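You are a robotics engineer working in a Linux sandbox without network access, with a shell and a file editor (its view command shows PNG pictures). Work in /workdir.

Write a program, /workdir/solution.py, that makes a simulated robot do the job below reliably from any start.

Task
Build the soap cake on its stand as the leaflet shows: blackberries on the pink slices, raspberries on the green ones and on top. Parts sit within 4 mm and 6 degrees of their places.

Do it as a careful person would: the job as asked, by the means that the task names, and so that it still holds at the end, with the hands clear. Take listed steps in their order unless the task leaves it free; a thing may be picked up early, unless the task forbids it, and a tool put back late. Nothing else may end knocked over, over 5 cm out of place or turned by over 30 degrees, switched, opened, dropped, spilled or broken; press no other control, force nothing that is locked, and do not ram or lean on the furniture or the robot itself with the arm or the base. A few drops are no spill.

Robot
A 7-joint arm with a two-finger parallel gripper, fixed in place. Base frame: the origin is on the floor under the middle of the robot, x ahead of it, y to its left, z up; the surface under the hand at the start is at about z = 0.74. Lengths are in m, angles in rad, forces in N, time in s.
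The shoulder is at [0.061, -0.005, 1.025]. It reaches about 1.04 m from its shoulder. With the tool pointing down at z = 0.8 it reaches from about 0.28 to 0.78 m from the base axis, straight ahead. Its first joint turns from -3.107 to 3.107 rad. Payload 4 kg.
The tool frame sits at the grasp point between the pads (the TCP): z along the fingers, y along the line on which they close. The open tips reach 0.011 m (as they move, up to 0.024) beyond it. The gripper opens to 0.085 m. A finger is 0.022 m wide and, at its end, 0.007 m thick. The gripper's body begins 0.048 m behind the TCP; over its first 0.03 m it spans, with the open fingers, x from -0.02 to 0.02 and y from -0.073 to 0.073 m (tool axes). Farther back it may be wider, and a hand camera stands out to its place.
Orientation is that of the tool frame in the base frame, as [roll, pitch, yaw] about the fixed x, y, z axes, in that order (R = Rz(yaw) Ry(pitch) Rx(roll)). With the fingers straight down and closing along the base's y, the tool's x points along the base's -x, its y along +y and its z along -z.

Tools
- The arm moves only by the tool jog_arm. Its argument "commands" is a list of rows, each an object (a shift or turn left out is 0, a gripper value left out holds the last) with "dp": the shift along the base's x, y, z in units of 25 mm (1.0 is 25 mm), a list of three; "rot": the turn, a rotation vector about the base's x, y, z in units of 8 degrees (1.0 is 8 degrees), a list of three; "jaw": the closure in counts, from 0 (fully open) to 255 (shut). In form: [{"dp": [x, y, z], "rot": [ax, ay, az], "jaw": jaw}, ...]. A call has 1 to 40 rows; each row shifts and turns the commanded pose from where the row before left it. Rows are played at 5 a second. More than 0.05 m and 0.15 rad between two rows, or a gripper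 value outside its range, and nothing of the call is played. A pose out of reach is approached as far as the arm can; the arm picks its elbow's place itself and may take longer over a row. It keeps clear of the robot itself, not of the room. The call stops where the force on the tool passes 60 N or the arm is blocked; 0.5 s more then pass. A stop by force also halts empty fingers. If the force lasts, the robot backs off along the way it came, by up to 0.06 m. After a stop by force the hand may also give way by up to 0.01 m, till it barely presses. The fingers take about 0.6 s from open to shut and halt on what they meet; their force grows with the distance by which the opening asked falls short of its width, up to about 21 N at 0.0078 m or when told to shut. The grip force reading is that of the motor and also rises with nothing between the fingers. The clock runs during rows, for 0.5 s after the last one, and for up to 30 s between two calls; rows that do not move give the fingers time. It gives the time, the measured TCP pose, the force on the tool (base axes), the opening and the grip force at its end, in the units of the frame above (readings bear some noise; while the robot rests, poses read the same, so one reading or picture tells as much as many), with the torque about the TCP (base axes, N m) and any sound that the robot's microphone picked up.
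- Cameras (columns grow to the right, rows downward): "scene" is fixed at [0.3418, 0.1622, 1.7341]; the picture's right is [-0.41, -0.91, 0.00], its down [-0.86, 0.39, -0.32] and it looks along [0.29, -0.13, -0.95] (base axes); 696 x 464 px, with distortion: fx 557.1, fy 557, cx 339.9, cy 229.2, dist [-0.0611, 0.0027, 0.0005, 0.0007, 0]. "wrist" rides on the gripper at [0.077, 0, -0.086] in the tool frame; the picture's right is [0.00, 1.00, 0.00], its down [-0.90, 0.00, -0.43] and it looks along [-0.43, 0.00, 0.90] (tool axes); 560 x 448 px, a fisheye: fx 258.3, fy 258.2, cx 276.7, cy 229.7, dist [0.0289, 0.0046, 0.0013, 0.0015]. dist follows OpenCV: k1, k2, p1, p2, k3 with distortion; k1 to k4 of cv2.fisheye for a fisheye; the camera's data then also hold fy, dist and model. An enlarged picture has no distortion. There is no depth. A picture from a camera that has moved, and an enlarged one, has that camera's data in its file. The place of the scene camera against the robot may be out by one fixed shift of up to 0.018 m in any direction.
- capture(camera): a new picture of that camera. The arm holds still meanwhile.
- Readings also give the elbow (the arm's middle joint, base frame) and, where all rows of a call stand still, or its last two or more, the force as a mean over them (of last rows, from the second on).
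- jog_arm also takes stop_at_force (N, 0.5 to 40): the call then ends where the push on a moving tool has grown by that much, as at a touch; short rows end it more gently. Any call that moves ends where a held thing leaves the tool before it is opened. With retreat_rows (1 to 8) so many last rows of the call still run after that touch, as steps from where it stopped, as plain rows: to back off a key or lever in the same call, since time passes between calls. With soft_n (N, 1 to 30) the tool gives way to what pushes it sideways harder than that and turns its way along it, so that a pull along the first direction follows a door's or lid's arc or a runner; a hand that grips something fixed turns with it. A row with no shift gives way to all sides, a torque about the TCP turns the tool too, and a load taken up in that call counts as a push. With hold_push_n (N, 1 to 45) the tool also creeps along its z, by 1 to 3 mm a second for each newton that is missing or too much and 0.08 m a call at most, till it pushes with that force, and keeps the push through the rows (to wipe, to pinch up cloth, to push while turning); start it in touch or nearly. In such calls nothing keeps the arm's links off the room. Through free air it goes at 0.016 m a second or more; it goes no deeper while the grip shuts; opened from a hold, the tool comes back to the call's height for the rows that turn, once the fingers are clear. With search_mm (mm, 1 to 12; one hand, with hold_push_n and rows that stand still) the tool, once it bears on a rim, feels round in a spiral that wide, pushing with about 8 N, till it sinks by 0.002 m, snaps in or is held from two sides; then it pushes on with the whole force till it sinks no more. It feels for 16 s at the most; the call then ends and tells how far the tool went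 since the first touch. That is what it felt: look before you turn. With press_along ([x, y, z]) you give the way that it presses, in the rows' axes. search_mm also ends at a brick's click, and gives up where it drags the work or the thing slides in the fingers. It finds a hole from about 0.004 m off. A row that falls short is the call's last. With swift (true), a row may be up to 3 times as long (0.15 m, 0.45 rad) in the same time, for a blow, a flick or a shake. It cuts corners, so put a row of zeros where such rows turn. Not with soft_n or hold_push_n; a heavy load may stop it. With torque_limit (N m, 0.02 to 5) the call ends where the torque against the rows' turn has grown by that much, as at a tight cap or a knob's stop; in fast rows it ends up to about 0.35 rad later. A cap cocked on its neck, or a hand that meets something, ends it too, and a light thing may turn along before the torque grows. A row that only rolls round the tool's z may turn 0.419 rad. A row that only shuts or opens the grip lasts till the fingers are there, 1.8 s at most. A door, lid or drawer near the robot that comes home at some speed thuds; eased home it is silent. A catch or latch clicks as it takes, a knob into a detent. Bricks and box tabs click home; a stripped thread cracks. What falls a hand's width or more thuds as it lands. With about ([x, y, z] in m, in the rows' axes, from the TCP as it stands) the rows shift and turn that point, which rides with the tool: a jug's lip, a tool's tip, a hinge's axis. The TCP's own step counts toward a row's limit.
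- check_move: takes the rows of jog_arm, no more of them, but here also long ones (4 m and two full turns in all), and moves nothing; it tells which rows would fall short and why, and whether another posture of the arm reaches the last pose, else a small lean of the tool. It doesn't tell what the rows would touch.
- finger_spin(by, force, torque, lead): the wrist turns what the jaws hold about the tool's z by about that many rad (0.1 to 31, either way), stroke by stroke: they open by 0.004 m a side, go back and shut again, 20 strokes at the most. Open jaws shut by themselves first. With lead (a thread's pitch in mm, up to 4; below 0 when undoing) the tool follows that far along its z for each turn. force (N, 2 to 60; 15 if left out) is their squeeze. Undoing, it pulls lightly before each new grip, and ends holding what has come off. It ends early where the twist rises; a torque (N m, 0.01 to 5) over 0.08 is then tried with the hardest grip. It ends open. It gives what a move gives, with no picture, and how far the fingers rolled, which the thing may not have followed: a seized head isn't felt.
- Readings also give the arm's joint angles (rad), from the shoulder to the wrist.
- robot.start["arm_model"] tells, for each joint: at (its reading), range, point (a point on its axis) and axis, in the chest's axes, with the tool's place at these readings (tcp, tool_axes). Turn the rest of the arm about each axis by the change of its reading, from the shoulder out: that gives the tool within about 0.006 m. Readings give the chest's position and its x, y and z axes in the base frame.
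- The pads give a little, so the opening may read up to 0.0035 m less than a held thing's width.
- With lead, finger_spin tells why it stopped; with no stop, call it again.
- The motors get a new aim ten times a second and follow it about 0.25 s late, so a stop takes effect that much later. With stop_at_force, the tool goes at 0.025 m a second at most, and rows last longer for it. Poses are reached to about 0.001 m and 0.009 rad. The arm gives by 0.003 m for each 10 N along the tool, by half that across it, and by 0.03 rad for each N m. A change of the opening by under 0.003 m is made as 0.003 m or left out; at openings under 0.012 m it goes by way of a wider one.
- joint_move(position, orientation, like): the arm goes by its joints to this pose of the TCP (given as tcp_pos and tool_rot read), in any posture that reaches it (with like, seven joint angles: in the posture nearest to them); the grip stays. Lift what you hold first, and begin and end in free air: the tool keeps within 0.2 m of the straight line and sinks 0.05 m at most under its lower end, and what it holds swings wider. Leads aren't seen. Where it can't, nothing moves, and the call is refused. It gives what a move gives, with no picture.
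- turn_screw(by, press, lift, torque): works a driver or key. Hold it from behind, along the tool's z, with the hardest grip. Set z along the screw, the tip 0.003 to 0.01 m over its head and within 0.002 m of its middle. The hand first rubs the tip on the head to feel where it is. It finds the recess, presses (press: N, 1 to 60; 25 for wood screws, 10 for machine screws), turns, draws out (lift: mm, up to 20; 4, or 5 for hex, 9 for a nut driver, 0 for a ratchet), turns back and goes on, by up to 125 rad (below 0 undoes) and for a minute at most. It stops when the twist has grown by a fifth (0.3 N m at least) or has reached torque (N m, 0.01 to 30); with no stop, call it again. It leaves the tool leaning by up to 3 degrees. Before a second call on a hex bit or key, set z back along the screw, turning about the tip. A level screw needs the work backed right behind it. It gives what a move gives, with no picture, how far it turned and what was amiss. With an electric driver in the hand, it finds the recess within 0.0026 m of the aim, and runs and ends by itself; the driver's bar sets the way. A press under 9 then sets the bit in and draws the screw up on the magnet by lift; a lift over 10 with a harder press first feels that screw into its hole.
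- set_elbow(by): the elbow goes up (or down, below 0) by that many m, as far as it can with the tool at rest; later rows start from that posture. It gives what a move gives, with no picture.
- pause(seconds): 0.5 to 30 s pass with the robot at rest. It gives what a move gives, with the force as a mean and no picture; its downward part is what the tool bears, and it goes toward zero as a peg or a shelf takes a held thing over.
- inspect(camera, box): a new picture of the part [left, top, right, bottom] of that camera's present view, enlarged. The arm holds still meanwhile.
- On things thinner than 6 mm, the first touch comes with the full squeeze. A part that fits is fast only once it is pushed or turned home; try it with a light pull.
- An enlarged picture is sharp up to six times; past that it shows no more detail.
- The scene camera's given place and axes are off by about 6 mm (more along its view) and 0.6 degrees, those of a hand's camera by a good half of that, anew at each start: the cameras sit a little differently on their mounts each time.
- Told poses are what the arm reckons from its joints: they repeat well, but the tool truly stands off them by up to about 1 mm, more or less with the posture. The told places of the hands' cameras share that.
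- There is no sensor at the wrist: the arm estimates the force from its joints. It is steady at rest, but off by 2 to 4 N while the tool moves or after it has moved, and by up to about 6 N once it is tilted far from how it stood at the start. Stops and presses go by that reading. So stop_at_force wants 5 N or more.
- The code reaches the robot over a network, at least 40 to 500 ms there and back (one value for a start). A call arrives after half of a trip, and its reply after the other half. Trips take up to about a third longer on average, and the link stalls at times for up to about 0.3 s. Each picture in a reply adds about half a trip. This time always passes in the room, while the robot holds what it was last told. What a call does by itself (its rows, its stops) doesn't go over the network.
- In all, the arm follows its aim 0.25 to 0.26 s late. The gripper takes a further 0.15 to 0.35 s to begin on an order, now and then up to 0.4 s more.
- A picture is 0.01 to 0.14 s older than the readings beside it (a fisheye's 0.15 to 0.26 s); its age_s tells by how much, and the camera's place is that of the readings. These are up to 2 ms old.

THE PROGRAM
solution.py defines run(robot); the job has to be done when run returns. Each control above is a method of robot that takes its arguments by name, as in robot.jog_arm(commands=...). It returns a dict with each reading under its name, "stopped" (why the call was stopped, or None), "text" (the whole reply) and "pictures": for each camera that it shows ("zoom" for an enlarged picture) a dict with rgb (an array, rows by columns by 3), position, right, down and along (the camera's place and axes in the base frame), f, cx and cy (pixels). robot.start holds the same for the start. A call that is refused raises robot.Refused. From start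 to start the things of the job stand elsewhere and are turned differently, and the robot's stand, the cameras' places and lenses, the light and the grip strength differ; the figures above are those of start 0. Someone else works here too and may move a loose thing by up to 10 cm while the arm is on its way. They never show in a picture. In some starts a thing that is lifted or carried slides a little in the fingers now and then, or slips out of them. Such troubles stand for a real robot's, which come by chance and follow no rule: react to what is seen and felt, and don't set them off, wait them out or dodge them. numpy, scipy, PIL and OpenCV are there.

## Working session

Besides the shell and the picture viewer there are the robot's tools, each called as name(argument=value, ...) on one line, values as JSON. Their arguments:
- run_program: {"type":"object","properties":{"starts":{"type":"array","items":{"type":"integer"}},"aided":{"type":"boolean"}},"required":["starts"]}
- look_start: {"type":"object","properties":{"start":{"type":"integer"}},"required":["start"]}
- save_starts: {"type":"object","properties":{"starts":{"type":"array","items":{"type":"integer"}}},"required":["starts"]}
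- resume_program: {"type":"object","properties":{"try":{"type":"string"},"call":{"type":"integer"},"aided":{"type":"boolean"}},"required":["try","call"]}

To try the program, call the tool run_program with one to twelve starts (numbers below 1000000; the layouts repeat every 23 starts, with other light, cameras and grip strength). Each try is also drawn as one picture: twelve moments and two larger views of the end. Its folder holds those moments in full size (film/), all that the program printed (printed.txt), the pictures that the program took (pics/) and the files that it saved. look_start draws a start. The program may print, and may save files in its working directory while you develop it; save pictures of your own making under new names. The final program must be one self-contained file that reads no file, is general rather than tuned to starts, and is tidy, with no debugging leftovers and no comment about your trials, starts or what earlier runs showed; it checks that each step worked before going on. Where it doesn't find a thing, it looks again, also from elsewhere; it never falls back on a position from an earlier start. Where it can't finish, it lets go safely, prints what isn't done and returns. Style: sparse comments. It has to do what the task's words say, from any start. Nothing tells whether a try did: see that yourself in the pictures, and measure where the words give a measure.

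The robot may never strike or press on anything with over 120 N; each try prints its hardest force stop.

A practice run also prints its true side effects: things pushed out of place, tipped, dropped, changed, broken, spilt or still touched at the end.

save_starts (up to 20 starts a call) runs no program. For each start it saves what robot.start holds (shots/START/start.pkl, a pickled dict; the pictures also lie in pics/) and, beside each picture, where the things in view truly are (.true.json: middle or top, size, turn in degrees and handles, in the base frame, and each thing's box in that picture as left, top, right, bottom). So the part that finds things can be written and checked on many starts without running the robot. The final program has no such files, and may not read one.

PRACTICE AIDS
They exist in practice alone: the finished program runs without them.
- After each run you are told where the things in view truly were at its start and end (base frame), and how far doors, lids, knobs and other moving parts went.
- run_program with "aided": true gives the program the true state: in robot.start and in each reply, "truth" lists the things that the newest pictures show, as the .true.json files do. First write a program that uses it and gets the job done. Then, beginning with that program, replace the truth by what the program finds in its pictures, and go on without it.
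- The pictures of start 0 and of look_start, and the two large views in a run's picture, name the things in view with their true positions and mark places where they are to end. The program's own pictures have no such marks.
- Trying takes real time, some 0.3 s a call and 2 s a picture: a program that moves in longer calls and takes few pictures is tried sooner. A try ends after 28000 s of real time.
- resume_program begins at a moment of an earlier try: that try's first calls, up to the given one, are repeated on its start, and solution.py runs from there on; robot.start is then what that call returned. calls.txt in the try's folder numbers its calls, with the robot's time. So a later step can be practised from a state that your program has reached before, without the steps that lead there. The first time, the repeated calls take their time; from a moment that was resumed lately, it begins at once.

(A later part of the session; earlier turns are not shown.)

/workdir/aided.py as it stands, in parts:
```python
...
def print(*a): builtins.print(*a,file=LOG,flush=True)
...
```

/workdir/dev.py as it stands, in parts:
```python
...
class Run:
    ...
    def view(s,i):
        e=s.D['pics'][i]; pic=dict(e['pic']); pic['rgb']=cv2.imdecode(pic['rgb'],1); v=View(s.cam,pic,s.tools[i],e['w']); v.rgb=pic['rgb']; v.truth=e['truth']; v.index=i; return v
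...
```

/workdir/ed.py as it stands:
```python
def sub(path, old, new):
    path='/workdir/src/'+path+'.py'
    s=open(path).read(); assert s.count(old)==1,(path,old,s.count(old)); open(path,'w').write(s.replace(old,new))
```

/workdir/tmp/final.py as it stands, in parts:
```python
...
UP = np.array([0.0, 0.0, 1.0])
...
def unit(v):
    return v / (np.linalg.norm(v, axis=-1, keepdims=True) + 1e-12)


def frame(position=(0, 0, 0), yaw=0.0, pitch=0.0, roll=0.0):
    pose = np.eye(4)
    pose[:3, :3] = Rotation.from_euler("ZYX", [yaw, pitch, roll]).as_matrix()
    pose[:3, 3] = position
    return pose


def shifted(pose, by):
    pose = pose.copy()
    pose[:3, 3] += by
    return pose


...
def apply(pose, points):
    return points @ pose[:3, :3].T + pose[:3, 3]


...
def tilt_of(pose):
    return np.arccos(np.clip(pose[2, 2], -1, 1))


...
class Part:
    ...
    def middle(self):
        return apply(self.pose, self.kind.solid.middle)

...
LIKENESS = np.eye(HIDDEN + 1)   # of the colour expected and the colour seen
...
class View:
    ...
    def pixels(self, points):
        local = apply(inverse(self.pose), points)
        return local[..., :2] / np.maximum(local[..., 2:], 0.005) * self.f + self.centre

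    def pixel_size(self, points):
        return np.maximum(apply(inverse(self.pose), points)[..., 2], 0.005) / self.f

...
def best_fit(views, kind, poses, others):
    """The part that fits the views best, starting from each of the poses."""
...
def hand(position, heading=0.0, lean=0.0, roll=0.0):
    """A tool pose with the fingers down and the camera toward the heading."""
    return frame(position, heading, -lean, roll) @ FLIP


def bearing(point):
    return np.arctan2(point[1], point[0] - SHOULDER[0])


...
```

```bash
cd /workdir && cat > e2.py <<'E'
from ed import sub
sub('b_vision','''            pixels, step = view.pixels(points + shifts[:, None]), 0.001 * outward / view.pixel_size(part.middle)
''','''            pixels = view.pixels(points + shifts[:, None])
            step = 0.001 * outward / view.pixel_size(part.middle)
''')
sub('c_bench','''                alike = LIKENESS[thing.kind.spots[:, 6].astype(int)].max(0, initial=0) > (0.9 if strict else 0.5)
''','''                likeness = LIKENESS[thing.kind.spots[:, 6].astype(int)].max(0, initial=0)
                alike = likeness > (0.9 if strict else 0.5)
''')
sub('d_arm','''    return max((span - 0.6) / 0.108, (0.45 - span) / 0.15, abs(bend - 1.15) / 0.83, swing / 1.5, abs(roll) / 2.9)
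''','''    return max((span - 0.6) / 0.108, (0.45 - span) / 0.15,
               abs(bend - 1.15) / 0.83, swing / 1.5, abs(roll) / 2.9)
''')
sub('d_arm','''        """A tool pose, leaning back toward the robot, that shows the point slant below the picture's middle."""
        tool = hand((0, 0, 0), bearing(point) + heading)
        tool = shifted(tool, point - apply(tool @ self.camera.mount, distance * unit(np.array([0, slant, 1]))))
''','''        """A tool pose, leaning toward the robot, that shows the point slant below the picture's middle."""
        tool, sight = hand((0, 0, 0), bearing(point) + heading), unit(np.array([0, slant, 1]))
        tool = shifted(tool, point - apply(tool @ self.camera.mount, distance * sight))
''')
sub('f_job','''            part = best_fit(views, kind, [part.pose @ frame(z * UP) for z in (0, -0.007, 0.007, -0.014, 0.014)], others)
''','''            poses = [part.pose @ frame(z * UP) for z in (0, -0.007, 0.007, -0.014, 0.014)]
            part = best_fit(views, kind, poses, others)
''')
sub('f_job','''        faults = []
        for place in self.bench.places:
            if not place.part:
                faults.append(f"a {place.kind.name} is missing")
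            elif place.error is None:
                faults.append(f"a {place.kind.name} is not checked")
            elif place.error > 1:
                faults.append(f"a {place.kind.name} is out of place")
        print(f"Not done: {', '.join(faults)}." if faults else "The cake is built.")
''','''        faults = collections.Counter()
        for place in self.bench.places:
            if not place.part:
                faults[f"{place.kind.name} missing"] += 1
            elif place.error is None:
                faults[f"{place.kind.name} not checked"] += 1
            elif place.error > 1:
                faults[f"{place.kind.name} out of place"] += 1
        listed = ", ".join(f"{count} x {fault}" for fault, count in faults.items())
        print(f"Not done: {listed}." if faults else "The cake is built.")
''')
sub('a_geometry','import functools\n','import collections\nimport functools\n')
sub('f_job','''        except (Stuck, robot.Refused) as problem:''','''        except (Stuck, robot.Refused, ValueError) as problem:''')
sub('f_job','''        if min(share + 0.1, edges) < (0.65 if tilt_of(part.pose) < 0.1 else 0.5):
''','''        least = 0.65 if tilt_of(part.pose) < 0.1 else 0.5
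        if edges < least or share < least - 0.1:
''')
E
python e2.py; python mkfinal.py tmp/final.py; rm -rf src_035; cp -r src src_035; grep -n "#" tmp/final.py | grep -v -- "-----" | cut -c1-150; grep -n -i -E "truth|start [0-9]|open\(|pickle|print" tmp/final.py
```

```text
1943 lines; note left: 0
20:BERRY_MIDDLE, BERRY_REST = 0.009, np.radians(104)   # a fallen berry rests with its tip a little down
128:# Hues are (log R/G, log B/G) less those of the mat.
156:        self.spots = np.zeros((0, 8))   # point, normal, colour, area
157:        self.lines = np.zeros((0, 9))   # point, direction away from the colour, normal
253:        self.doubtful = kind in BERRIES   # a berry on its side looks much like one that stands
315:LIKENESS = np.eye(HIDDEN + 1)   # of the colour expected and the colour seen
576:    if part.kind is CORE:   # dark gaps have much the same hue as the parts beside them
854:        self.shelf = np.array([0.25, left_edge - 0.76, 0])   # the corner of the rack on the robot's right
1133:        self.snags = []   # tool poses that were aimed at in vain
1209:PLAY, RELEASE, TIGHT = 0.012, 0.008, 0.005   # how much wider than a part the fingers open
1210:FLATTEST = -0.3   # the upward part of the direction of the fingers
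1211:CORNERS = 0.020   # how far a slice's outer corners lie behind its middle
1420:    # -- moving and looking
1483:    # -- finding things
1679:    # -- checking
1714:    # -- handling
1909:            print("Not done: nothing of the cake is built.")
1920:        print(f"Not done: {listed}." if faults else "The cake is built.")
1930:            print(f"Looking again: {surprise}.")
1932:            print(f"Giving up: {problem}.")
```

```bash
cd /workdir && python mkfinal.py solution.py && python -c "import solution"
```

```text
1943 lines; note left: 0
```

run_program(starts=[12,13,14,15,16,17,18,19,20,21,22])

```text
start 12: the program ran to its end; ended at 790 s after 487 calls; force stops 0; side effects: none; picture: runs/036_start12/film.png
truly, at the start (base frame, m): cake stand middle [0.583, 0.027, 0.766], turned -94.0 degrees; pink cake slice middle [0.515, 0.321, 0.771], turned 89.0 degrees; soap blackberry middle [0.706, 0.346, 0.754], turned -91.0 degrees; green cake slice middle [0.612, 0.32, 0.771], turned 89.0 degrees; big soap raspberry middle [0.705, 0.246, 0.754], turned -91.0 degrees; pink cake slice middle [0.49, -0.301, 0.771], turned -87.0 degrees; soap blackberry middle [0.705, 0.296, 0.754], turned -91.0 degrees; green cake slice middle [0.581, -0.198, 0.771], turned 93.0 degrees; big soap raspberry middle [0.704, 0.196, 0.754], turned -91.0 degrees; pink cake slice middle [0.587, -0.295, 0.771], turned -87.0 degrees; soap blackberry middle [0.673, -0.166, 0.754], turned -87.0 degrees; green cake slice middle [0.485, -0.203, 0.771], turned 93.0 degrees; big soap raspberry middle [0.679, -0.266, 0.754], turned -87.0 degrees; pink cake slice middle [0.611, 0.223, 0.771], turned -91.0 degrees; soap blackberry middle [0.676, -0.216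, 0.754], turned -87.0 degrees; green cake slice middle [0.514, 0.224, 0.771], turned -91.0 degrees
truly, at the end (base frame, m): cake stand middle [0.583, 0.027, 0.766], turned -94.0 degrees; pink cake slice middle [0.587, 0.083, 0.813], turned 86.0 degrees; soap blackberry middle [0.526, 0.032, 0.844], turned -156.0 degrees; green cake slice middle [0.541, -0.01, 0.813], turned -139.0 degrees; big soap raspberry middle [0.545, 0.071, 0.844], turned -123.0 degrees; pink cake slice middle [0.527, 0.031, 0.813], turned 176.0 degrees; soap blackberry middle [0.579, -0.03, 0.844], turned 148.0 degrees; green cake slice middle [0.625, 0.064, 0.813], turned 41.0 degrees; big soap raspberry middle [0.621, -0.015, 0.844], turned -29.0 degrees; pink cake slice middle [0.579, -0.029, 0.813], turned -94.0 degrees; soap blackberry middle [0.64, 0.022, 0.844], turned -41.0 degrees; green cake slice middle [0.546, 0.07, 0.813], turned 131.0 degrees; big soap raspberry middle [0.626, 0.065, 0.844], turned 166.0 degrees; pink cake slice middle [0.639, 0.023, 0.813], turned -4.0 degrees; soap blackberry middle [0.587, 0.085, 0.844], turned 30.0 degrees; green cake slice middle [0.62, -0.015, 0.813], turned -49.0 degrees
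Looking again: the green slice slipped out of the fingers.
The cake is built.

start 13: the program ran to its end; ended at 727 s after 429 calls; force stops 0; side effects: none; picture: runs/036_start13/film.png
truly, at the start (base frame, m): cake stand middle [0.55, 0.039, 0.766], turned -87.0 degrees; pink cake slice middle [0.533, 0.318, 0.771], turned 90.0 degrees; soap blackberry middle [0.723, 0.344, 0.754], turned -90.0 degrees; green cake slice middle [0.63, 0.318, 0.771], turned 90.0 degrees; big soap raspberry middle [0.723, 0.244, 0.754], turned -90.0 degrees; pink cake slice middle [0.5, -0.271, 0.771], turned -85.0 degrees; soap blackberry middle [0.723, 0.294, 0.754], turned -90.0 degrees; green cake slice middle [0.588, -0.165, 0.771], turned 95.0 degrees; big soap raspberry middle [0.723, 0.194, 0.754], turned -90.0 degrees; pink cake slice middle [0.597, -0.263, 0.771], turned -85.0 degrees; soap blackberry middle [0.678, -0.131, 0.754], turned -85.0 degrees; green cake slice middle [0.491, -0.174, 0.771], turned 95.0 degrees; big soap raspberry middle [0.687, -0.23, 0.754], turned -85.0 degrees; pink cake slice middle [0.63, 0.22, 0.771], turned -90.0 degrees; soap blackberry middle [0.683, -0.181, 0.754], turned -85.0 degrees; green cake slice middle [0.533, 0.22, 0.771], turned -90.0 degrees
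truly, at the end (base frame, m): cake stand middle [0.55, 0.039, 0.766], turned -87.0 degrees; pink cake slice middle [0.547, 0.095, 0.813], turned 93.0 degrees; soap blackberry middle [0.494, 0.036, 0.844], turned -128.0 degrees; green cake slice middle [0.512, -0.002, 0.813], turned -132.0 degrees; big soap raspberry middle [0.511, -0.004, 0.844], turned -44.0 degrees; pink cake slice middle [0.605, 0.041, 0.813], turned 3.0 degrees; soap blackberry middle [0.553, -0.02, 0.844], turned -74.0 degrees; green cake slice middle [0.587, 0.08, 0.813], turned 48.0 degrees; big soap raspberry middle [0.506, 0.077, 0.844], turned -21.0 degrees; pink cake slice middle [0.552, -0.017, 0.813], turned -87.0 degrees; soap blackberry middle [0.606, 0.041, 0.844], turned -8.0 degrees; green cake slice middle [0.507, 0.076, 0.813], turned 138.0 degrees; big soap raspberry middle [0.588, 0.081, 0.844], turned -123.0 degrees; pink cake slice middle [0.493, 0.036, 0.813], turned -177.0 degrees; soap blackberry middle [0.548, 0.096, 0.844], turned -106.0 degrees; green cake slice middle [0.591, 0.001, 0.813], turned -42.0 degrees
Looking again: the pink slice is not where it was.
The cake is built.

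start 14: the program ran to its end; ended at 838 s after 478 calls; force stops 0; side effects: none; picture: runs/036_start14/film.png
truly, at the start (base frame, m): cake stand middle [0.581, 0.021, 0.766], turned -92.0 degrees; pink cake slice middle [0.534, 0.314, 0.771], turned 90.0 degrees; soap blackberry middle [0.724, 0.34, 0.754], turned -90.0 degrees; green cake slice middle [0.631, 0.314, 0.771], turned 90.0 degrees; big soap raspberry middle [0.724, 0.24, 0.754], turned -90.0 degrees; pink cake slice middle [0.508, -0.312, 0.771], turned -79.0 degrees; soap blackberry middle [0.724, 0.29, 0.754], turned -90.0 degrees; green cake slice middle [0.584, -0.197, 0.771], turned 101.0 degrees; big soap raspberry middle [0.724, 0.19, 0.754], turned -90.0 degrees; pink cake slice middle [0.603, -0.293, 0.771], turned -79.0 degrees; soap blackberry middle [0.67, -0.153, 0.754], turned -79.0 degrees; green cake slice middle [0.489, -0.216, 0.771], turned 101.0 degrees; big soap raspberry middle [0.69, -0.252, 0.754], turned -79.0 degrees; pink cake slice middle [0.631, 0.216, 0.771], turned -90.0 degrees; soap blackberry middle [0.68, -0.203, 0.754], turned -79.0 degrees; green cake slice middle [0.534, 0.216, 0.771], turned -90.0 degrees
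truly, at the end (base frame, m): cake stand middle [0.581, 0.021, 0.766], turned -92.0 degrees; pink cake slice middle [0.583, 0.077, 0.813], turned 88.0 degrees; soap blackberry middle [0.524, 0.023, 0.844], turned -133.0 degrees; green cake slice middle [0.541, -0.017, 0.813], turned -137.0 degrees; big soap raspberry middle [0.543, 0.063, 0.844], turned -159.0 degrees; pink cake slice middle [0.525, 0.023, 0.813], turned 178.0 degrees; soap blackberry middle [0.579, -0.037, 0.844], turned -77.0 degrees; green cake slice middle [0.623, 0.059, 0.813], turned 43.0 degrees; big soap raspberry middle [0.621, -0.021, 0.844], turned -169.0 degrees; pink cake slice middle [0.637, 0.019, 0.813], turned -2.0 degrees; soap blackberry middle [0.637, 0.02, 0.844], turned -8.0 degrees; green cake slice middle [0.542, 0.063, 0.813], turned 133.0 degrees; big soap raspberry middle [0.623, 0.06, 0.844], turned 41.0 degrees; pink cake slice middle [0.579, -0.035, 0.813], turned -92.0 degrees; soap blackberry middle [0.584, 0.078, 0.844], turned -95.0 degrees; green cake slice middle [0.62, -0.02, 0.813], turned -47.0 degrees
Looking again: the green slice slipped out of the fingers.
The cake is built.

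start 15: the program ran to its end; ended at 850 s after 477 calls; force stops 0; side effects: none; picture: runs/036_start15/film.png
truly, at the start (base frame, m): cake stand middle [0.469, 0.031, 0.766], turned -100.0 degrees; pink cake slice middle [0.534, 0.314, 0.771], turned 90.0 degrees; soap blackberry middle [0.724, 0.34, 0.754], turned -90.0 degrees; green cake slice middle [0.631, 0.314, 0.771], turned 90.0 degrees; big soap raspberry middle [0.724, 0.24, 0.754], turned -90.0 degrees; pink cake slice middle [0.509, -0.281, 0.771], turned -86.0 degrees; soap blackberry middle [0.724, 0.29, 0.754], turned -90.0 degrees; green cake slice middle [0.598, -0.177, 0.771], turned 94.0 degrees; big soap raspberry middle [0.724, 0.19, 0.754], turned -90.0 degrees; pink cake slice middle [0.605, -0.274, 0.771], turned -86.0 degrees; soap blackberry middle [0.689, -0.144, 0.754], turned -86.0 degrees; green cake slice middle [0.502, -0.184, 0.771], turned 94.0 degrees; big soap raspberry middle [0.696, -0.244, 0.754], turned -86.0 degrees; pink cake slice middle [0.631, 0.216, 0.771], turned -90.0 degrees; soap blackberry middle [0.693, -0.194, 0.754], turned -86.0 degrees; green cake slice middle [0.534, 0.216, 0.771], turned -90.0 degrees
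truly, at the end (base frame, m): cake stand middle [0.469, 0.031, 0.766], turned -100.0 degrees; pink cake slice middle [0.478, 0.086, 0.813], turned 81.0 degrees; soap blackberry middle [0.413, 0.04, 0.844], turned -161.0 degrees; green cake slice middle [0.437, 0.077, 0.813], turned 126.0 degrees; big soap raspberry middle [0.437, 0.078, 0.844], turned -21.0 degrees; pink cake slice middle [0.415, 0.04, 0.813], turned 171.0 degrees; soap blackberry middle [0.461, -0.026, 0.844], turned 169.0 degrees; green cake slice middle [0.515, 0.064, 0.813], turned 36.0 degrees; big soap raspberry middle [0.503, -0.015, 0.844], turned 106.0 degrees; pink cake slice middle [0.524, 0.022, 0.813], turned -9.0 degrees; soap blackberry middle [0.525, 0.022, 0.844], turned -62.0 degrees; green cake slice middle [0.423, -0.003, 0.813], turned -145.0 degrees; big soap raspberry middle [0.516, 0.064, 0.844], turned -138.0 degrees; pink cake slice middle [0.461, -0.025, 0.813], turned -99.0 degrees; soap blackberry middle [0.479, 0.088, 0.844], turned 70.0 degrees; green cake slice middle [0.502, -0.014, 0.813], turned -54.0 degrees
The cake is built.

start 16: the program ran to its end; ended at 813 s after 446 calls; force stops 0; side effects: none; picture: runs/036_start16/film.png
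truly, at the start (base frame, m): cake stand middle [0.55, 0.042, 0.766], turned -87.0 degrees; pink cake slice middle [0.53, 0.324, 0.771], turned 89.0 degrees; soap blackberry middle [0.72, 0.345, 0.754], turned -91.0 degrees; green cake slice middle [0.627, 0.321, 0.771], turned 89.0 degrees; big soap raspberry middle [0.718, 0.245, 0.754], turned -91.0 degrees; pink cake slice middle [0.489, -0.287, 0.771], turned -80.0 degrees; soap blackberry middle [0.719, 0.295, 0.754], turned -91.0 degrees; green cake slice middle [0.569, -0.174, 0.771], turned 100.0 degrees; big soap raspberry middle [0.716, 0.195, 0.754], turned -91.0 degrees; pink cake slice middle [0.585, -0.271, 0.771], turned -80.0 degrees; soap blackberry middle [0.656, -0.133, 0.754], turned -80.0 degrees; green cake slice middle [0.473, -0.191, 0.771], turned 100.0 degrees; big soap raspberry middle [0.673, -0.232, 0.754], turned -80.0 degrees; pink cake slice middle [0.624, 0.224, 0.771], turned -91.0 degrees; soap blackberry middle [0.664, -0.182, 0.754], turned -80.0 degrees; green cake slice middle [0.527, 0.226, 0.771], turned -91.0 degrees
truly, at the end (base frame, m): cake stand middle [0.55, 0.042, 0.766], turned -87.0 degrees; pink cake slice middle [0.547, 0.099, 0.813], turned 92.0 degrees; soap blackberry middle [0.495, 0.039, 0.844], turned -129.0 degrees; green cake slice middle [0.512, 0.0, 0.813], turned -132.0 degrees; big soap raspberry middle [0.512, 0.0, 0.844], turned -43.0 degrees; pink cake slice middle [0.494, 0.04, 0.813], turned -177.0 degrees; soap blackberry middle [0.553, -0.014, 0.844], turned -76.0 degrees; green cake slice middle [0.588, 0.084, 0.813], turned 47.0 degrees; big soap raspberry middle [0.507, 0.08, 0.844], turned -163.0 degrees; pink cake slice middle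 [0.552, -0.013, 0.813], turned -88.0 degrees; soap blackberry middle [0.607, 0.044, 0.844], turned -21.0 degrees; green cake slice middle [0.508, 0.08, 0.813], turned 138.0 degrees; big soap raspberry middle [0.589, 0.085, 0.844], turned 27.0 degrees; pink cake slice middle [0.606, 0.045, 0.813], turned 3.0 degrees; soap blackberry middle [0.548, 0.099, 0.844], turned 50.0 degrees; green cake slice middle [0.591, 0.004, 0.813], turned -43.0 degrees
The cake is built.

start 17: the program ran to its end; ended at 856 s after 451 calls; force stops 0; side effects: none; picture: runs/036_start17/film.png
truly, at the start (base frame, m): cake stand middle [0.53, -0.061, 0.766], turned -4.0 degrees; pink cake slice middle [0.534, 0.214, 0.771], turned 90.0 degrees; soap blackberry middle [0.724, 0.24, 0.754], turned -90.0 degrees; green cake slice middle [0.631, 0.214, 0.771], turned 90.0 degrees; big soap raspberry middle [0.724, 0.14, 0.754], turned -90.0 degrees; pink cake slice middle [0.452, -0.379, 0.771], turned -90.0 degrees; soap blackberry middle [0.724, 0.19, 0.754], turned -90.0 degrees; green cake slice middle [0.55, -0.282, 0.771], turned 90.0 degrees; big soap raspberry middle [0.724, 0.09, 0.754], turned -90.0 degrees; pink cake slice middle [0.549, -0.379, 0.771], turned -90.0 degrees; soap blackberry middle [0.643, -0.256, 0.754], turned -90.0 degrees; green cake slice middle [0.453, -0.281, 0.771], turned 90.0 degrees; big soap raspberry middle [0.642, -0.356, 0.754], turned -90.0 degrees; pink cake slice middle [0.631, 0.116, 0.771], turned -90.0 degrees; soap blackberry middle [0.643, -0.306, 0.754], turned -90.0 degrees; green cake slice middle [0.534, 0.116, 0.771], turned -90.0 degrees
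truly, at the end (base frame, m): cake stand middle [0.53, -0.061, 0.766], turned -4.0 degrees; pink cake slice middle [0.534, -0.006, 0.813], turned 86.0 degrees; soap blackberry middle [0.474, -0.058, 0.844], turned -123.0 degrees; green cake slice middle [0.572, -0.024, 0.813], turned 42.0 degrees; big soap raspberry middle [0.573, -0.023, 0.844], turned -113.0 degrees; pink cake slice middle [0.586, -0.065, 0.813], turned -4.0 degrees; soap blackberry middle [0.534, -0.004, 0.844], turned 108.0 degrees; green cake slice middle [0.493, -0.019, 0.813], turned 131.0 degrees; big soap raspberry middle [0.569, -0.104, 0.844], turned 147.0 degrees; pink cake slice middle [0.474, -0.058, 0.813], turned 176.0 degrees; soap blackberry middle [0.587, -0.065, 0.844], turned -2.0 degrees; green cake slice middle [0.488, -0.099, 0.813], turned -138.0 degrees; big soap raspberry middle [0.488, -0.099, 0.844], turned -164.0 degrees; pink cake slice middle [0.527, -0.117, 0.813], turned -94.0 degrees; soap blackberry middle [0.527, -0.119, 0.844], turned -72.0 degrees; green cake slice middle [0.568, -0.104, 0.813], turned -48.0 degrees
The cake is built.

start 18: the program ran to its end; ended at 802 s after 487 calls; force stops 0; side effects: none; picture: runs/036_start18/film.png
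truly, at the start (base frame, m): cake stand middle [0.557, 0.048, 0.766], turned -90.0 degrees; pink cake slice middle [0.534, 0.314, 0.771], turned 90.0 degrees; soap blackberry middle [0.724, 0.34, 0.754], turned -90.0 degrees; green cake slice middle [0.631, 0.314, 0.771], turned 90.0 degrees; big soap raspberry middle [0.724, 0.24, 0.754], turned -90.0 degrees; pink cake slice middle [0.438, -0.228, 0.771], turned -103.0 degrees; soap blackberry middle [0.724, 0.29, 0.754], turned -90.0 degrees; green cake slice middle [0.555, -0.155, 0.771], turned 77.0 degrees; big soap raspberry middle [0.724, 0.19, 0.754], turned -90.0 degrees; pink cake slice middle [0.533, -0.25, 0.771], turned -103.0 degrees; soap blackberry middle [0.652, -0.151, 0.754], turned -103.0 degrees; green cake slice middle [0.461, -0.133, 0.771], turned 77.0 degrees; big soap raspberry middle [0.629, -0.249, 0.754], turned -103.0 degrees; pink cake slice middle [0.631, 0.216, 0.771], turned -90.0 degrees; soap blackberry middle [0.64, -0.2, 0.754], turned -103.0 degrees; green cake slice middle [0.534, 0.216, 0.771], turned -90.0 degrees
truly, at the end (base frame, m): cake stand middle [0.557, 0.048, 0.766], turned -90.0 degrees; pink cake slice middle [0.557, 0.105, 0.813], turned 90.0 degrees; soap blackberry middle [0.498, 0.047, 0.844], turned -150.0 degrees; green cake slice middle [0.597, 0.089, 0.813], turned 45.0 degrees; big soap raspberry middle [0.516, 0.007, 0.844], turned -48.0 degrees; pink cake slice middle [0.501, 0.048, 0.813], turned -180.0 degrees; soap blackberry middle [0.557, -0.01, 0.844], turned -76.0 degrees; green cake slice middle [0.517, 0.089, 0.813], turned 135.0 degrees; big soap raspberry middle [0.515, 0.089, 0.844], turned 152.0 degrees; pink cake slice middle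 [0.612, 0.048, 0.813], turned 0.0 degrees; soap blackberry middle [0.556, 0.106, 0.844], turned 41.0 degrees; green cake slice middle [0.597, 0.008, 0.813], turned -45.0 degrees; big soap raspberry middle [0.598, 0.089, 0.844], turned -19.0 degrees; pink cake slice middle [0.557, -0.008, 0.813], turned -90.0 degrees; soap blackberry middle [0.614, 0.048, 0.844], turned -22.0 degrees; green cake slice middle [0.517, 0.008, 0.813], turned -135.0 degrees
Looking again: the green slice is not where it was.
The cake is built.

start 19: the program ran to its end; ended at 715 s after 451 calls; force stops 0; side effects: none; picture: runs/036_start19/film.png
truly, at the start (base frame, m): cake stand middle [0.571, 0.084, 0.766], turned -83.0 degrees; pink cake slice middle [0.534, 0.364, 0.771], turned 90.0 degrees; soap blackberry middle [0.724, 0.39, 0.754], turned -90.0 degrees; green cake slice middle [0.631, 0.364, 0.771], turned 90.0 degrees; big soap raspberry middle [0.724, 0.29, 0.754], turned -90.0 degrees; pink cake slice middle [0.463, -0.2, 0.771], turned -105.0 degrees; soap blackberry middle [0.724, 0.34, 0.754], turned -90.0 degrees; green cake slice middle [0.582, -0.131, 0.771], turned 75.0 degrees; big soap raspberry middle [0.724, 0.24, 0.754], turned -90.0 degrees; pink cake slice middle [0.557, -0.225, 0.771], turned -105.0 degrees; soap blackberry middle [0.679, -0.129, 0.754], turned -105.0 degrees; green cake slice middle [0.488, -0.106, 0.771], turned 75.0 degrees; big soap raspberry middle [0.653, -0.226, 0.754], turned -105.0 degrees; pink cake slice middle [0.631, 0.266, 0.771], turned -90.0 degrees; soap blackberry middle [0.666, -0.178, 0.754], turned -105.0 degrees; green cake slice middle [0.534, 0.266, 0.771], turned -90.0 degrees
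truly, at the end (base frame, m): cake stand middle [0.571, 0.084, 0.766], turned -83.0 degrees; pink cake slice middle [0.564, 0.139, 0.813], turned 97.0 degrees; soap blackberry middle [0.516, 0.076, 0.844], turned -66.0 degrees; green cake slice middle [0.536, 0.039, 0.813], turned -128.0 degrees; big soap raspberry middle [0.536, 0.039, 0.844], turned -40.0 degrees; pink cake slice middle [0.516, 0.077, 0.813], turned -173.0 degrees; soap blackberry middle [0.579, 0.027, 0.844], turned -56.0 degrees; green cake slice middle [0.606, 0.128, 0.813], turned 52.0 degrees; big soap raspberry middle [0.527, 0.119, 0.844], turned 166.0 degrees; pink cake slice middle [0.578, 0.028, 0.813], turned -83.0 degrees; soap blackberry middle [0.564, 0.141, 0.844], turned -98.0 degrees; green cake slice middle [0.527, 0.119, 0.813], turned 142.0 degrees; big soap raspberry middle [0.607, 0.128, 0.844], turned -124.0 degrees; pink cake slice middle [0.627, 0.091, 0.813], turned 8.0 degrees; soap blackberry middle [0.628, 0.091, 0.844], turned -167.0 degrees; green cake slice middle [0.616, 0.049, 0.813], turned -38.0 degrees
The cake is built.

start 20: the program ran to its end; ended at 774 s after 470 calls; force stops 0; side effects: none; picture: runs/036_start20/film.png
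truly, at the start (base frame, m): cake stand middle [0.606, 0.027, 0.766], turned -96.0 degrees; pink cake slice middle [0.534, 0.314, 0.771], turned 90.0 degrees; soap blackberry middle [0.724, 0.34, 0.754], turned -90.0 degrees; green cake slice middle [0.631, 0.314, 0.771], turned 90.0 degrees; big soap raspberry middle [0.724, 0.24, 0.754], turned -90.0 degrees; pink cake slice middle [0.451, -0.284, 0.771], turned -92.0 degrees; soap blackberry middle [0.724, 0.29, 0.754], turned -90.0 degrees; green cake slice middle [0.552, -0.191, 0.771], turned 88.0 degrees; big soap raspberry middle [0.724, 0.19, 0.754], turned -90.0 degrees; pink cake slice middle [0.548, -0.289, 0.771], turned -92.0 degrees; soap blackberry middle [0.646, -0.169, 0.754], turned -92.0 degrees; green cake slice middle [0.455, -0.187, 0.771], turned 88.0 degrees; big soap raspberry middle [0.642, -0.269, 0.754], turned -92.0 degrees; pink cake slice middle [0.631, 0.216, 0.771], turned -90.0 degrees; soap blackberry middle [0.644, -0.219, 0.754], turned -92.0 degrees; green cake slice middle [0.534, 0.216, 0.771], turned -90.0 degrees
truly, at the end (base frame, m): cake stand middle [0.606, 0.027, 0.766], turned -96.0 degrees; pink cake slice middle [0.611, 0.083, 0.813], turned 84.0 degrees; soap blackberry middle [0.663, 0.022, 0.844], turned -136.0 degrees; green cake slice middle [0.571, 0.072, 0.813], turned 129.0 degrees; big soap raspberry middle [0.652, 0.065, 0.844], turned -73.0 degrees; pink cake slice middle [0.551, 0.033, 0.813], turned 175.0 degrees; soap blackberry middle [0.549, 0.034, 0.844], turned -98.0 degrees; green cake slice middle [0.65, 0.063, 0.813], turned 39.0 degrees; big soap raspberry middle [0.561, -0.009, 0.844], turned -124.0 degrees; pink cake slice middle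 [0.662, 0.022, 0.813], turned -5.0 degrees; soap blackberry middle [0.601, -0.03, 0.844], turned 20.0 degrees; green cake slice middle [0.642, -0.016, 0.813], turned -51.0 degrees; big soap raspberry middle [0.643, -0.017, 0.844], turned -16.0 degrees; pink cake slice middle [0.601, -0.028, 0.813], turned -95.0 degrees; soap blackberry middle [0.612, 0.086, 0.844], turned 22.0 degrees; green cake slice middle [0.562, -0.008, 0.813], turned -141.0 degrees
The cake is built.

start 21: the program ran to its end; ended at 863 s after 483 calls; force stops 0; side effects: none; picture: runs/036_start21/film.png
truly, at the start (base frame, m): cake stand middle [0.599, 0.018, 0.766], turned -92.0 degrees; pink cake slice middle [0.5, 0.309, 0.771], turned 88.0 degrees; soap blackberry middle [0.69, 0.329, 0.754], turned -92.0 degrees; green cake slice middle [0.597, 0.306, 0.771], turned 88.0 degrees; big soap raspberry middle [0.687, 0.229, 0.754], turned -92.0 degrees; pink cake slice middle [0.5, -0.265, 0.771], turned -88.0 degrees; soap blackberry middle [0.689, 0.279, 0.754], turned -92.0 degrees; green cake slice middle [0.593, -0.164, 0.771], turned 92.0 degrees; big soap raspberry middle [0.685, 0.179, 0.754], turned -92.0 degrees; pink cake slice middle [0.597, -0.261, 0.771], turned -88.0 degrees; soap blackberry middle [0.685, -0.134, 0.754], turned -88.0 degrees; green cake slice middle [0.496, -0.168, 0.771], turned 92.0 degrees; big soap raspberry middle [0.689, -0.234, 0.754], turned -88.0 degrees; pink cake slice middle [0.593, 0.209, 0.771], turned -92.0 degrees; soap blackberry middle [0.687, -0.184, 0.754], turned -88.0 degrees; green cake slice middle [0.496, 0.212, 0.771], turned -92.0 degrees
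truly, at the end (base frame, m): cake stand middle [0.599, 0.018, 0.766], turned -92.0 degrees; pink cake slice middle [0.601, 0.073, 0.813], turned 88.0 degrees; soap blackberry middle [0.657, 0.016, 0.844], turned -119.0 degrees; green cake slice middle [0.641, 0.056, 0.813], turned 43.0 degrees; big soap raspberry middle [0.642, 0.056, 0.844], turned -50.0 degrees; pink cake slice middle [0.544, 0.02, 0.813], turned 178.0 degrees; soap blackberry middle [0.542, 0.02, 0.844], turned 149.0 degrees; green cake slice middle [0.561, 0.058, 0.813], turned 132.0 degrees; big soap raspberry middle [0.639, -0.024, 0.844], turned 166.0 degrees; pink cake slice middle [0.597, -0.038, 0.813], turned -92.0 degrees; soap blackberry middle [0.602, 0.074, 0.844], turned 35.0 degrees; green cake slice middle [0.559, -0.021, 0.813], turned -137.0 degrees; big soap raspberry middle [0.56, 0.059, 0.844], turned -160.0 degrees; pink cake slice middle [0.656, 0.015, 0.813], turned -2.0 degrees; soap blackberry middle [0.597, -0.038, 0.844], turned -75.0 degrees; green cake slice middle [0.638, -0.024, 0.813], turned -47.0 degrees
The cake is built.

start 22: the program ran to its end; ended at 752 s after 438 calls; force stops 0; side effects: none; picture: runs/036_start22/film.png
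truly, at the start (base frame, m): cake stand middle [0.471, 0.031, 0.766], turned -168.0 degrees; pink cake slice middle [0.54, 0.316, 0.771], turned 90.0 degrees; soap blackberry middle [0.73, 0.341, 0.754], turned -90.0 degrees; green cake slice middle [0.637, 0.315, 0.771], turned 90.0 degrees; big soap raspberry middle [0.73, 0.241, 0.754], turned -90.0 degrees; pink cake slice middle [0.496, -0.259, 0.771], turned -97.0 degrees; soap blackberry middle [0.73, 0.291, 0.754], turned -90.0 degrees; green cake slice middle [0.604, -0.174, 0.771], turned 83.0 degrees; big soap raspberry middle [0.73, 0.191, 0.754], turned -90.0 degrees; pink cake slice middle [0.592, -0.27, 0.771], turned -97.0 degrees; soap blackberry middle [0.699, -0.159, 0.754], turned -97.0 degrees; green cake slice middle [0.508, -0.162, 0.771], turned 83.0 degrees; big soap raspberry middle [0.687, -0.258, 0.754], turned -97.0 degrees; pink cake slice middle [0.637, 0.218, 0.771], turned -90.0 degrees; soap blackberry middle [0.693, -0.208, 0.754], turned -97.0 degrees; green cake slice middle [0.54, 0.218, 0.771], turned -90.0 degrees
truly, at the end (base frame, m): cake stand middle [0.471, 0.031, 0.766], turned -168.0 degrees; pink cake slice middle [0.525, 0.042, 0.813], turned 13.0 degrees; soap blackberry middle [0.414, 0.018, 0.844], turned 121.0 degrees; green cake slice middle [0.44, -0.017, 0.813], turned -122.0 degrees; big soap raspberry middle [0.439, -0.018, 0.844], turned 149.0 degrees; pink cake slice middle [0.458, 0.086, 0.813], turned 102.0 degrees; soap blackberry middle [0.459, 0.086, 0.844], turned -46.0 degrees; green cake slice middle [0.501, 0.077, 0.813], turned 57.0 degrees; big soap raspberry middle [0.422, 0.061, 0.844], turned 171.0 degrees; pink cake slice middle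 [0.482, -0.025, 0.813], turned -77.0 degrees; soap blackberry middle [0.527, 0.043, 0.844], turned -161.0 degrees; green cake slice middle [0.423, 0.061, 0.813], turned 148.0 degrees; big soap raspberry middle [0.521, -0.001, 0.844], turned 133.0 degrees; pink cake slice middle [0.415, 0.019, 0.813], turned -167.0 degrees; soap blackberry middle [0.483, -0.026, 0.844], turned -111.0 degrees; green cake slice middle [0.519, 0.0, 0.813], turned -32.0 degrees
The cake is built.
```

```bash
cd /workdir && cp solution.py solution_036.py; ls runs/036_start12 runs/036_start12/film; ls runs/036_start12/pics | tail -8; cat runs/036_start12/pics/$(ls runs/036_start12/pics | grep json | tail -1) | head -c 700; echo; tail -3 runs/036_start12/calls.txt | cut -c1-300; cat runs/036_start12/printed.txt
```

```text
runs/036_start12:
calls.txt
film
film.png
pics
printed.txt
solution.py

runs/036_start12/film:
00_0s.png
01_40s.png
02_64s.png
03_99s.png
04_138s.png
05_195s.png
06_243s.png
07_338s.png
08_469s.png
09_615s.png
10_683s.png
11_790s.png
528_zoom.json
528_zoom.png
530_zoom.json
530_zoom.png
534_zoom.json
534_zoom.png
537_zoom.json
537_zoom.png
{"position": [0.549, 0.0935, 1.0369], "right": [0.8868, 0.4621, -0.0015], "down": [0.417, -0.799, 0.4333], "along": [0.1991, -0.3849, -0.9012], "f": 633.2, "cx": 300.8, "cy": 396.7, "age_s": 0.251}
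485 784.2 s set_elbow
486 786.9 s jog_arm
487 789.5 s jog_arm
Looking again: the green slice slipped out of the fingers.
The cake is built.
```

View /workdir/runs/036_start22/film.png

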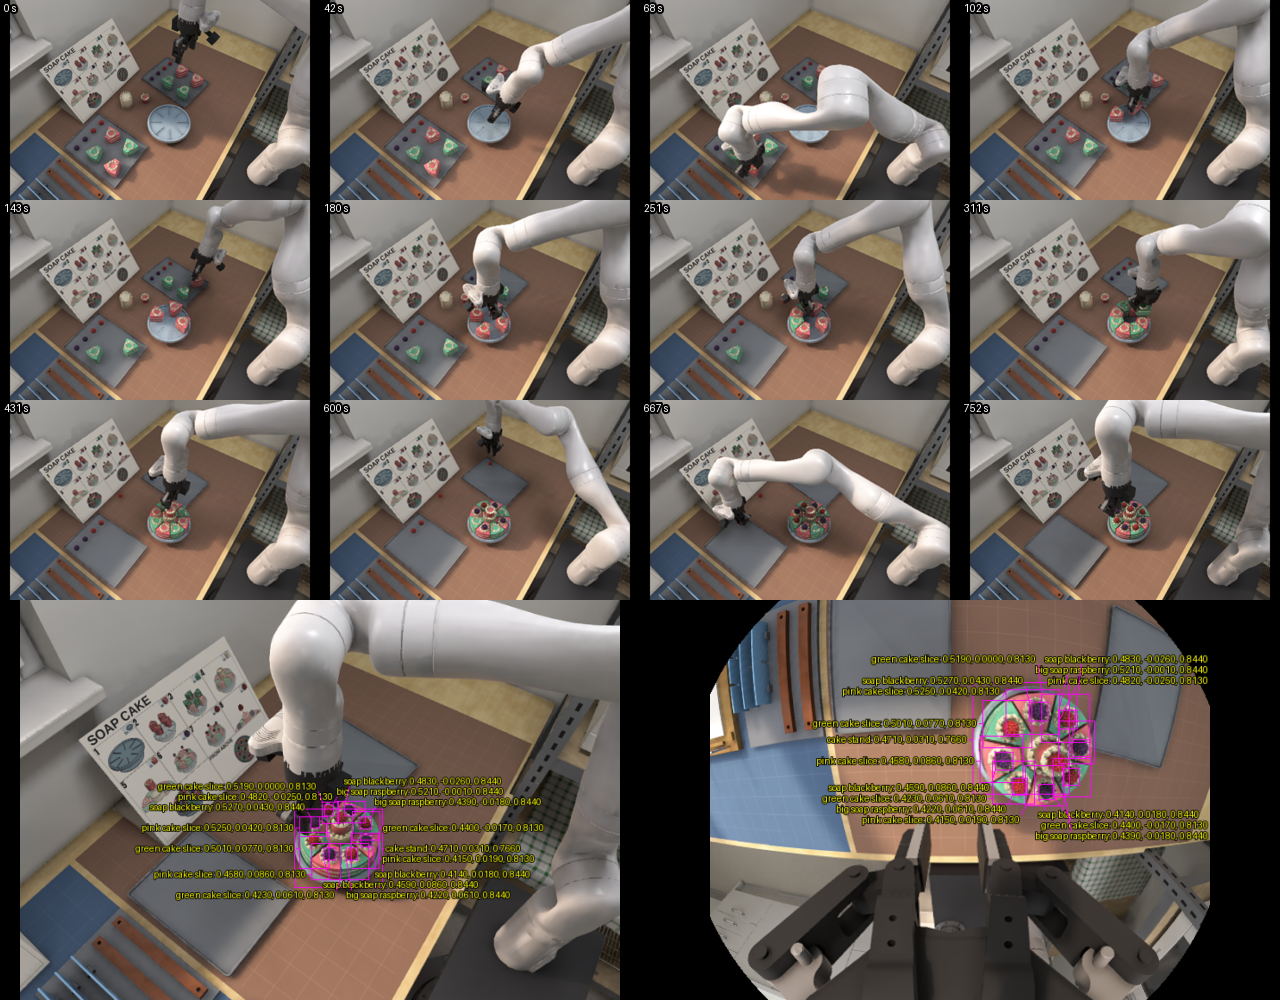

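```bash
cd /workdir && cat > t61.py <<'E'
import cv2,glob,sys,numpy as np
ims=[]
for r in sys.argv[1:]:
    f=sorted(glob.glob(f'runs/{r}/pics/*_zoom.png'),key=lambda p:int(p.split('/')[-1].split('_')[0]))[-2]
    im=cv2.resize(cv2.imread(f),(440,440),interpolation=cv2.INTER_AREA); im=np.clip(im*(110/im.mean()),0,255).astype(np.uint8); cv2.putText(im,r,(4,18),0,0.6,(255,255,255),2); ims.append(im)
ims+=[ims[0]*0]*(-len(ims)%4)
cv2.imwrite('v.png',np.vstack([np.hstack(ims[i:i+4]) for i in range(0,len(ims),4)]))
E
python t61.py $(ls runs | grep ^036); cat > t62.py <<'E'
import numpy as np
D={
12:"583 27 -94|587 83 86,541 -10 -139,527 31 176,625 64 41,579 -29 -94,546 70 131,639 23 -4,620 -15 -49|526 32,579 -30,640 22,587 85|545 71,621 -15,626 65",
13:"550 39 -87|547 95 93,512 -2 -132,605 41 3,587 80 48,552 -17 -87,507 76 138,493 36 -177,591 1 -42|494 36,553 -20,606 41,548 96|511 -4,506 77,588 81",
14:"581 21 -92|583 77 88,541 -17 -137,525 23 178,623 59 43,637 19 -2,542 63 133,579 -35 -92,620 -20 -47|524 23,579 -37,637 20,584 78|543 63,621 -21,623 60",
15:"469 31 -100|478 86 81,437 77 126,415 40 171,515 64 36,524 22 -9,423 -3 -145,461 -25 -99,502 -14 -54|413 40,461 -26,525 22,479 88|437 78,503 -15,516 64",
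16:"550 42 -87|547 99 92,512 0 -132,494 40 -177,588 84 47,552 -13 -88,508 80 138,606 45 3,591 4 -43|495 39,553 -14,607 44,548 99|512 0,507 80,589 85",
17:"530 -61 -4|534 -6 86,572 -24 42,586 -65 -4,493 -19 131,474 -58 176,488 -99 -138,527 -117 -94,568 -104 -48|474 -58,534 -4,587 -65,527 -119|573 -23,569 -104,488 -99",
18:"557 48 -90|557 105 90,597 89 45,501 48 -180,517 89 135,612 48 0,597 8 -45,557 -8 -90,517 8 -135|498 47,557 -10,556 106,614 48|516 7,515 89,598 89",
19:"571 84 -83|564 139 97,536 39 -128,516 77 -173,606 128 52,578 28 -83,527 119 142,627 91 8,616 49 -38|516 76,579 27,564 141,628 91|536 39,527 119,607 128",
20:"606 27 -96|611 83 84,571 72 129,551 33 175,650 63 39,662 22 -5,642 -16 -51,601 -28 -95,562 -8 -141|663 22,549 34,601 -30,612 86|652 65,561 -9,643 -17",
21:"599 18 -92|601 73 88,641 56 43,544 20 178,561 58 132,597 -38 -92,559 -21 -137,656 15 -2,638 -24 -47|657 16,542 20,602 74,597 -38|642 56,639 -24,560 59",
22:"471 31 -168|525 42 13,440 -17 -122,458 86 102,501 77 57,482 -25 -77,423 61 148,415 19 -167,519 0 -32|414 18,459 86,527 43,483 -26|439 -18,422 61,521 -1"}
for s,t in D.items():
    st,sl,bb,rb=[np.array([x.split() for x in g.split(',')],float) for g in t.split('|')]; c,y=st[0,:2],st[0,2]
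    def err(p,R):
        d=p[:2]-c; k=round((np.degrees(np.arctan2(d[1],d[0]))-y)/45); a=y+45*k
        return np.linalg.norm(d-R*np.array([np.cos(np.radians(a)),np.sin(np.radians(a))])),k%2,(abs((p[2]-a+180)%360-180) if len(p)>2 else 0)
    S=np.array([err(p,56) for p in sl]); B=np.array([err(p,57.2) for p in np.vstack([bb,rb])])
    print(s,'slices %.1f mm %.0f deg'%(S[:,0].max(),S[:,2].max()),'berries %.1f mm'%B[:,0].max(),'pattern ok',S[:,1].tolist()==[0,1]*4 and B[:,1].tolist()==[0]*4+[1]*3)
E
python t62.py
```

```text
12 slices 0.8 mm 0 deg berries 1.3 mm pattern ok True
13 slices 1.5 mm 0 deg berries 1.9 mm pattern ok True
14 slices 1.3 mm 0 deg berries 1.5 mm pattern ok True
15 slices 1.9 mm 1 deg berries 2.0 mm pattern ok True
16 slices 1.3 mm 1 deg berries 2.1 mm pattern ok True
17 slices 1.5 mm 1 deg berries 1.5 mm pattern ok True
18 slices 1.5 mm 0 deg berries 2.1 mm pattern ok True
19 slices 1.0 mm 1 deg berries 2.1 mm pattern ok True
20 slices 1.5 mm 1 deg berries 2.5 mm pattern ok True
21 slices 1.5 mm 1 deg berries 1.5 mm pattern ok True
22 slices 1.4 mm 1 deg berries 2.2 mm pattern ok True
```

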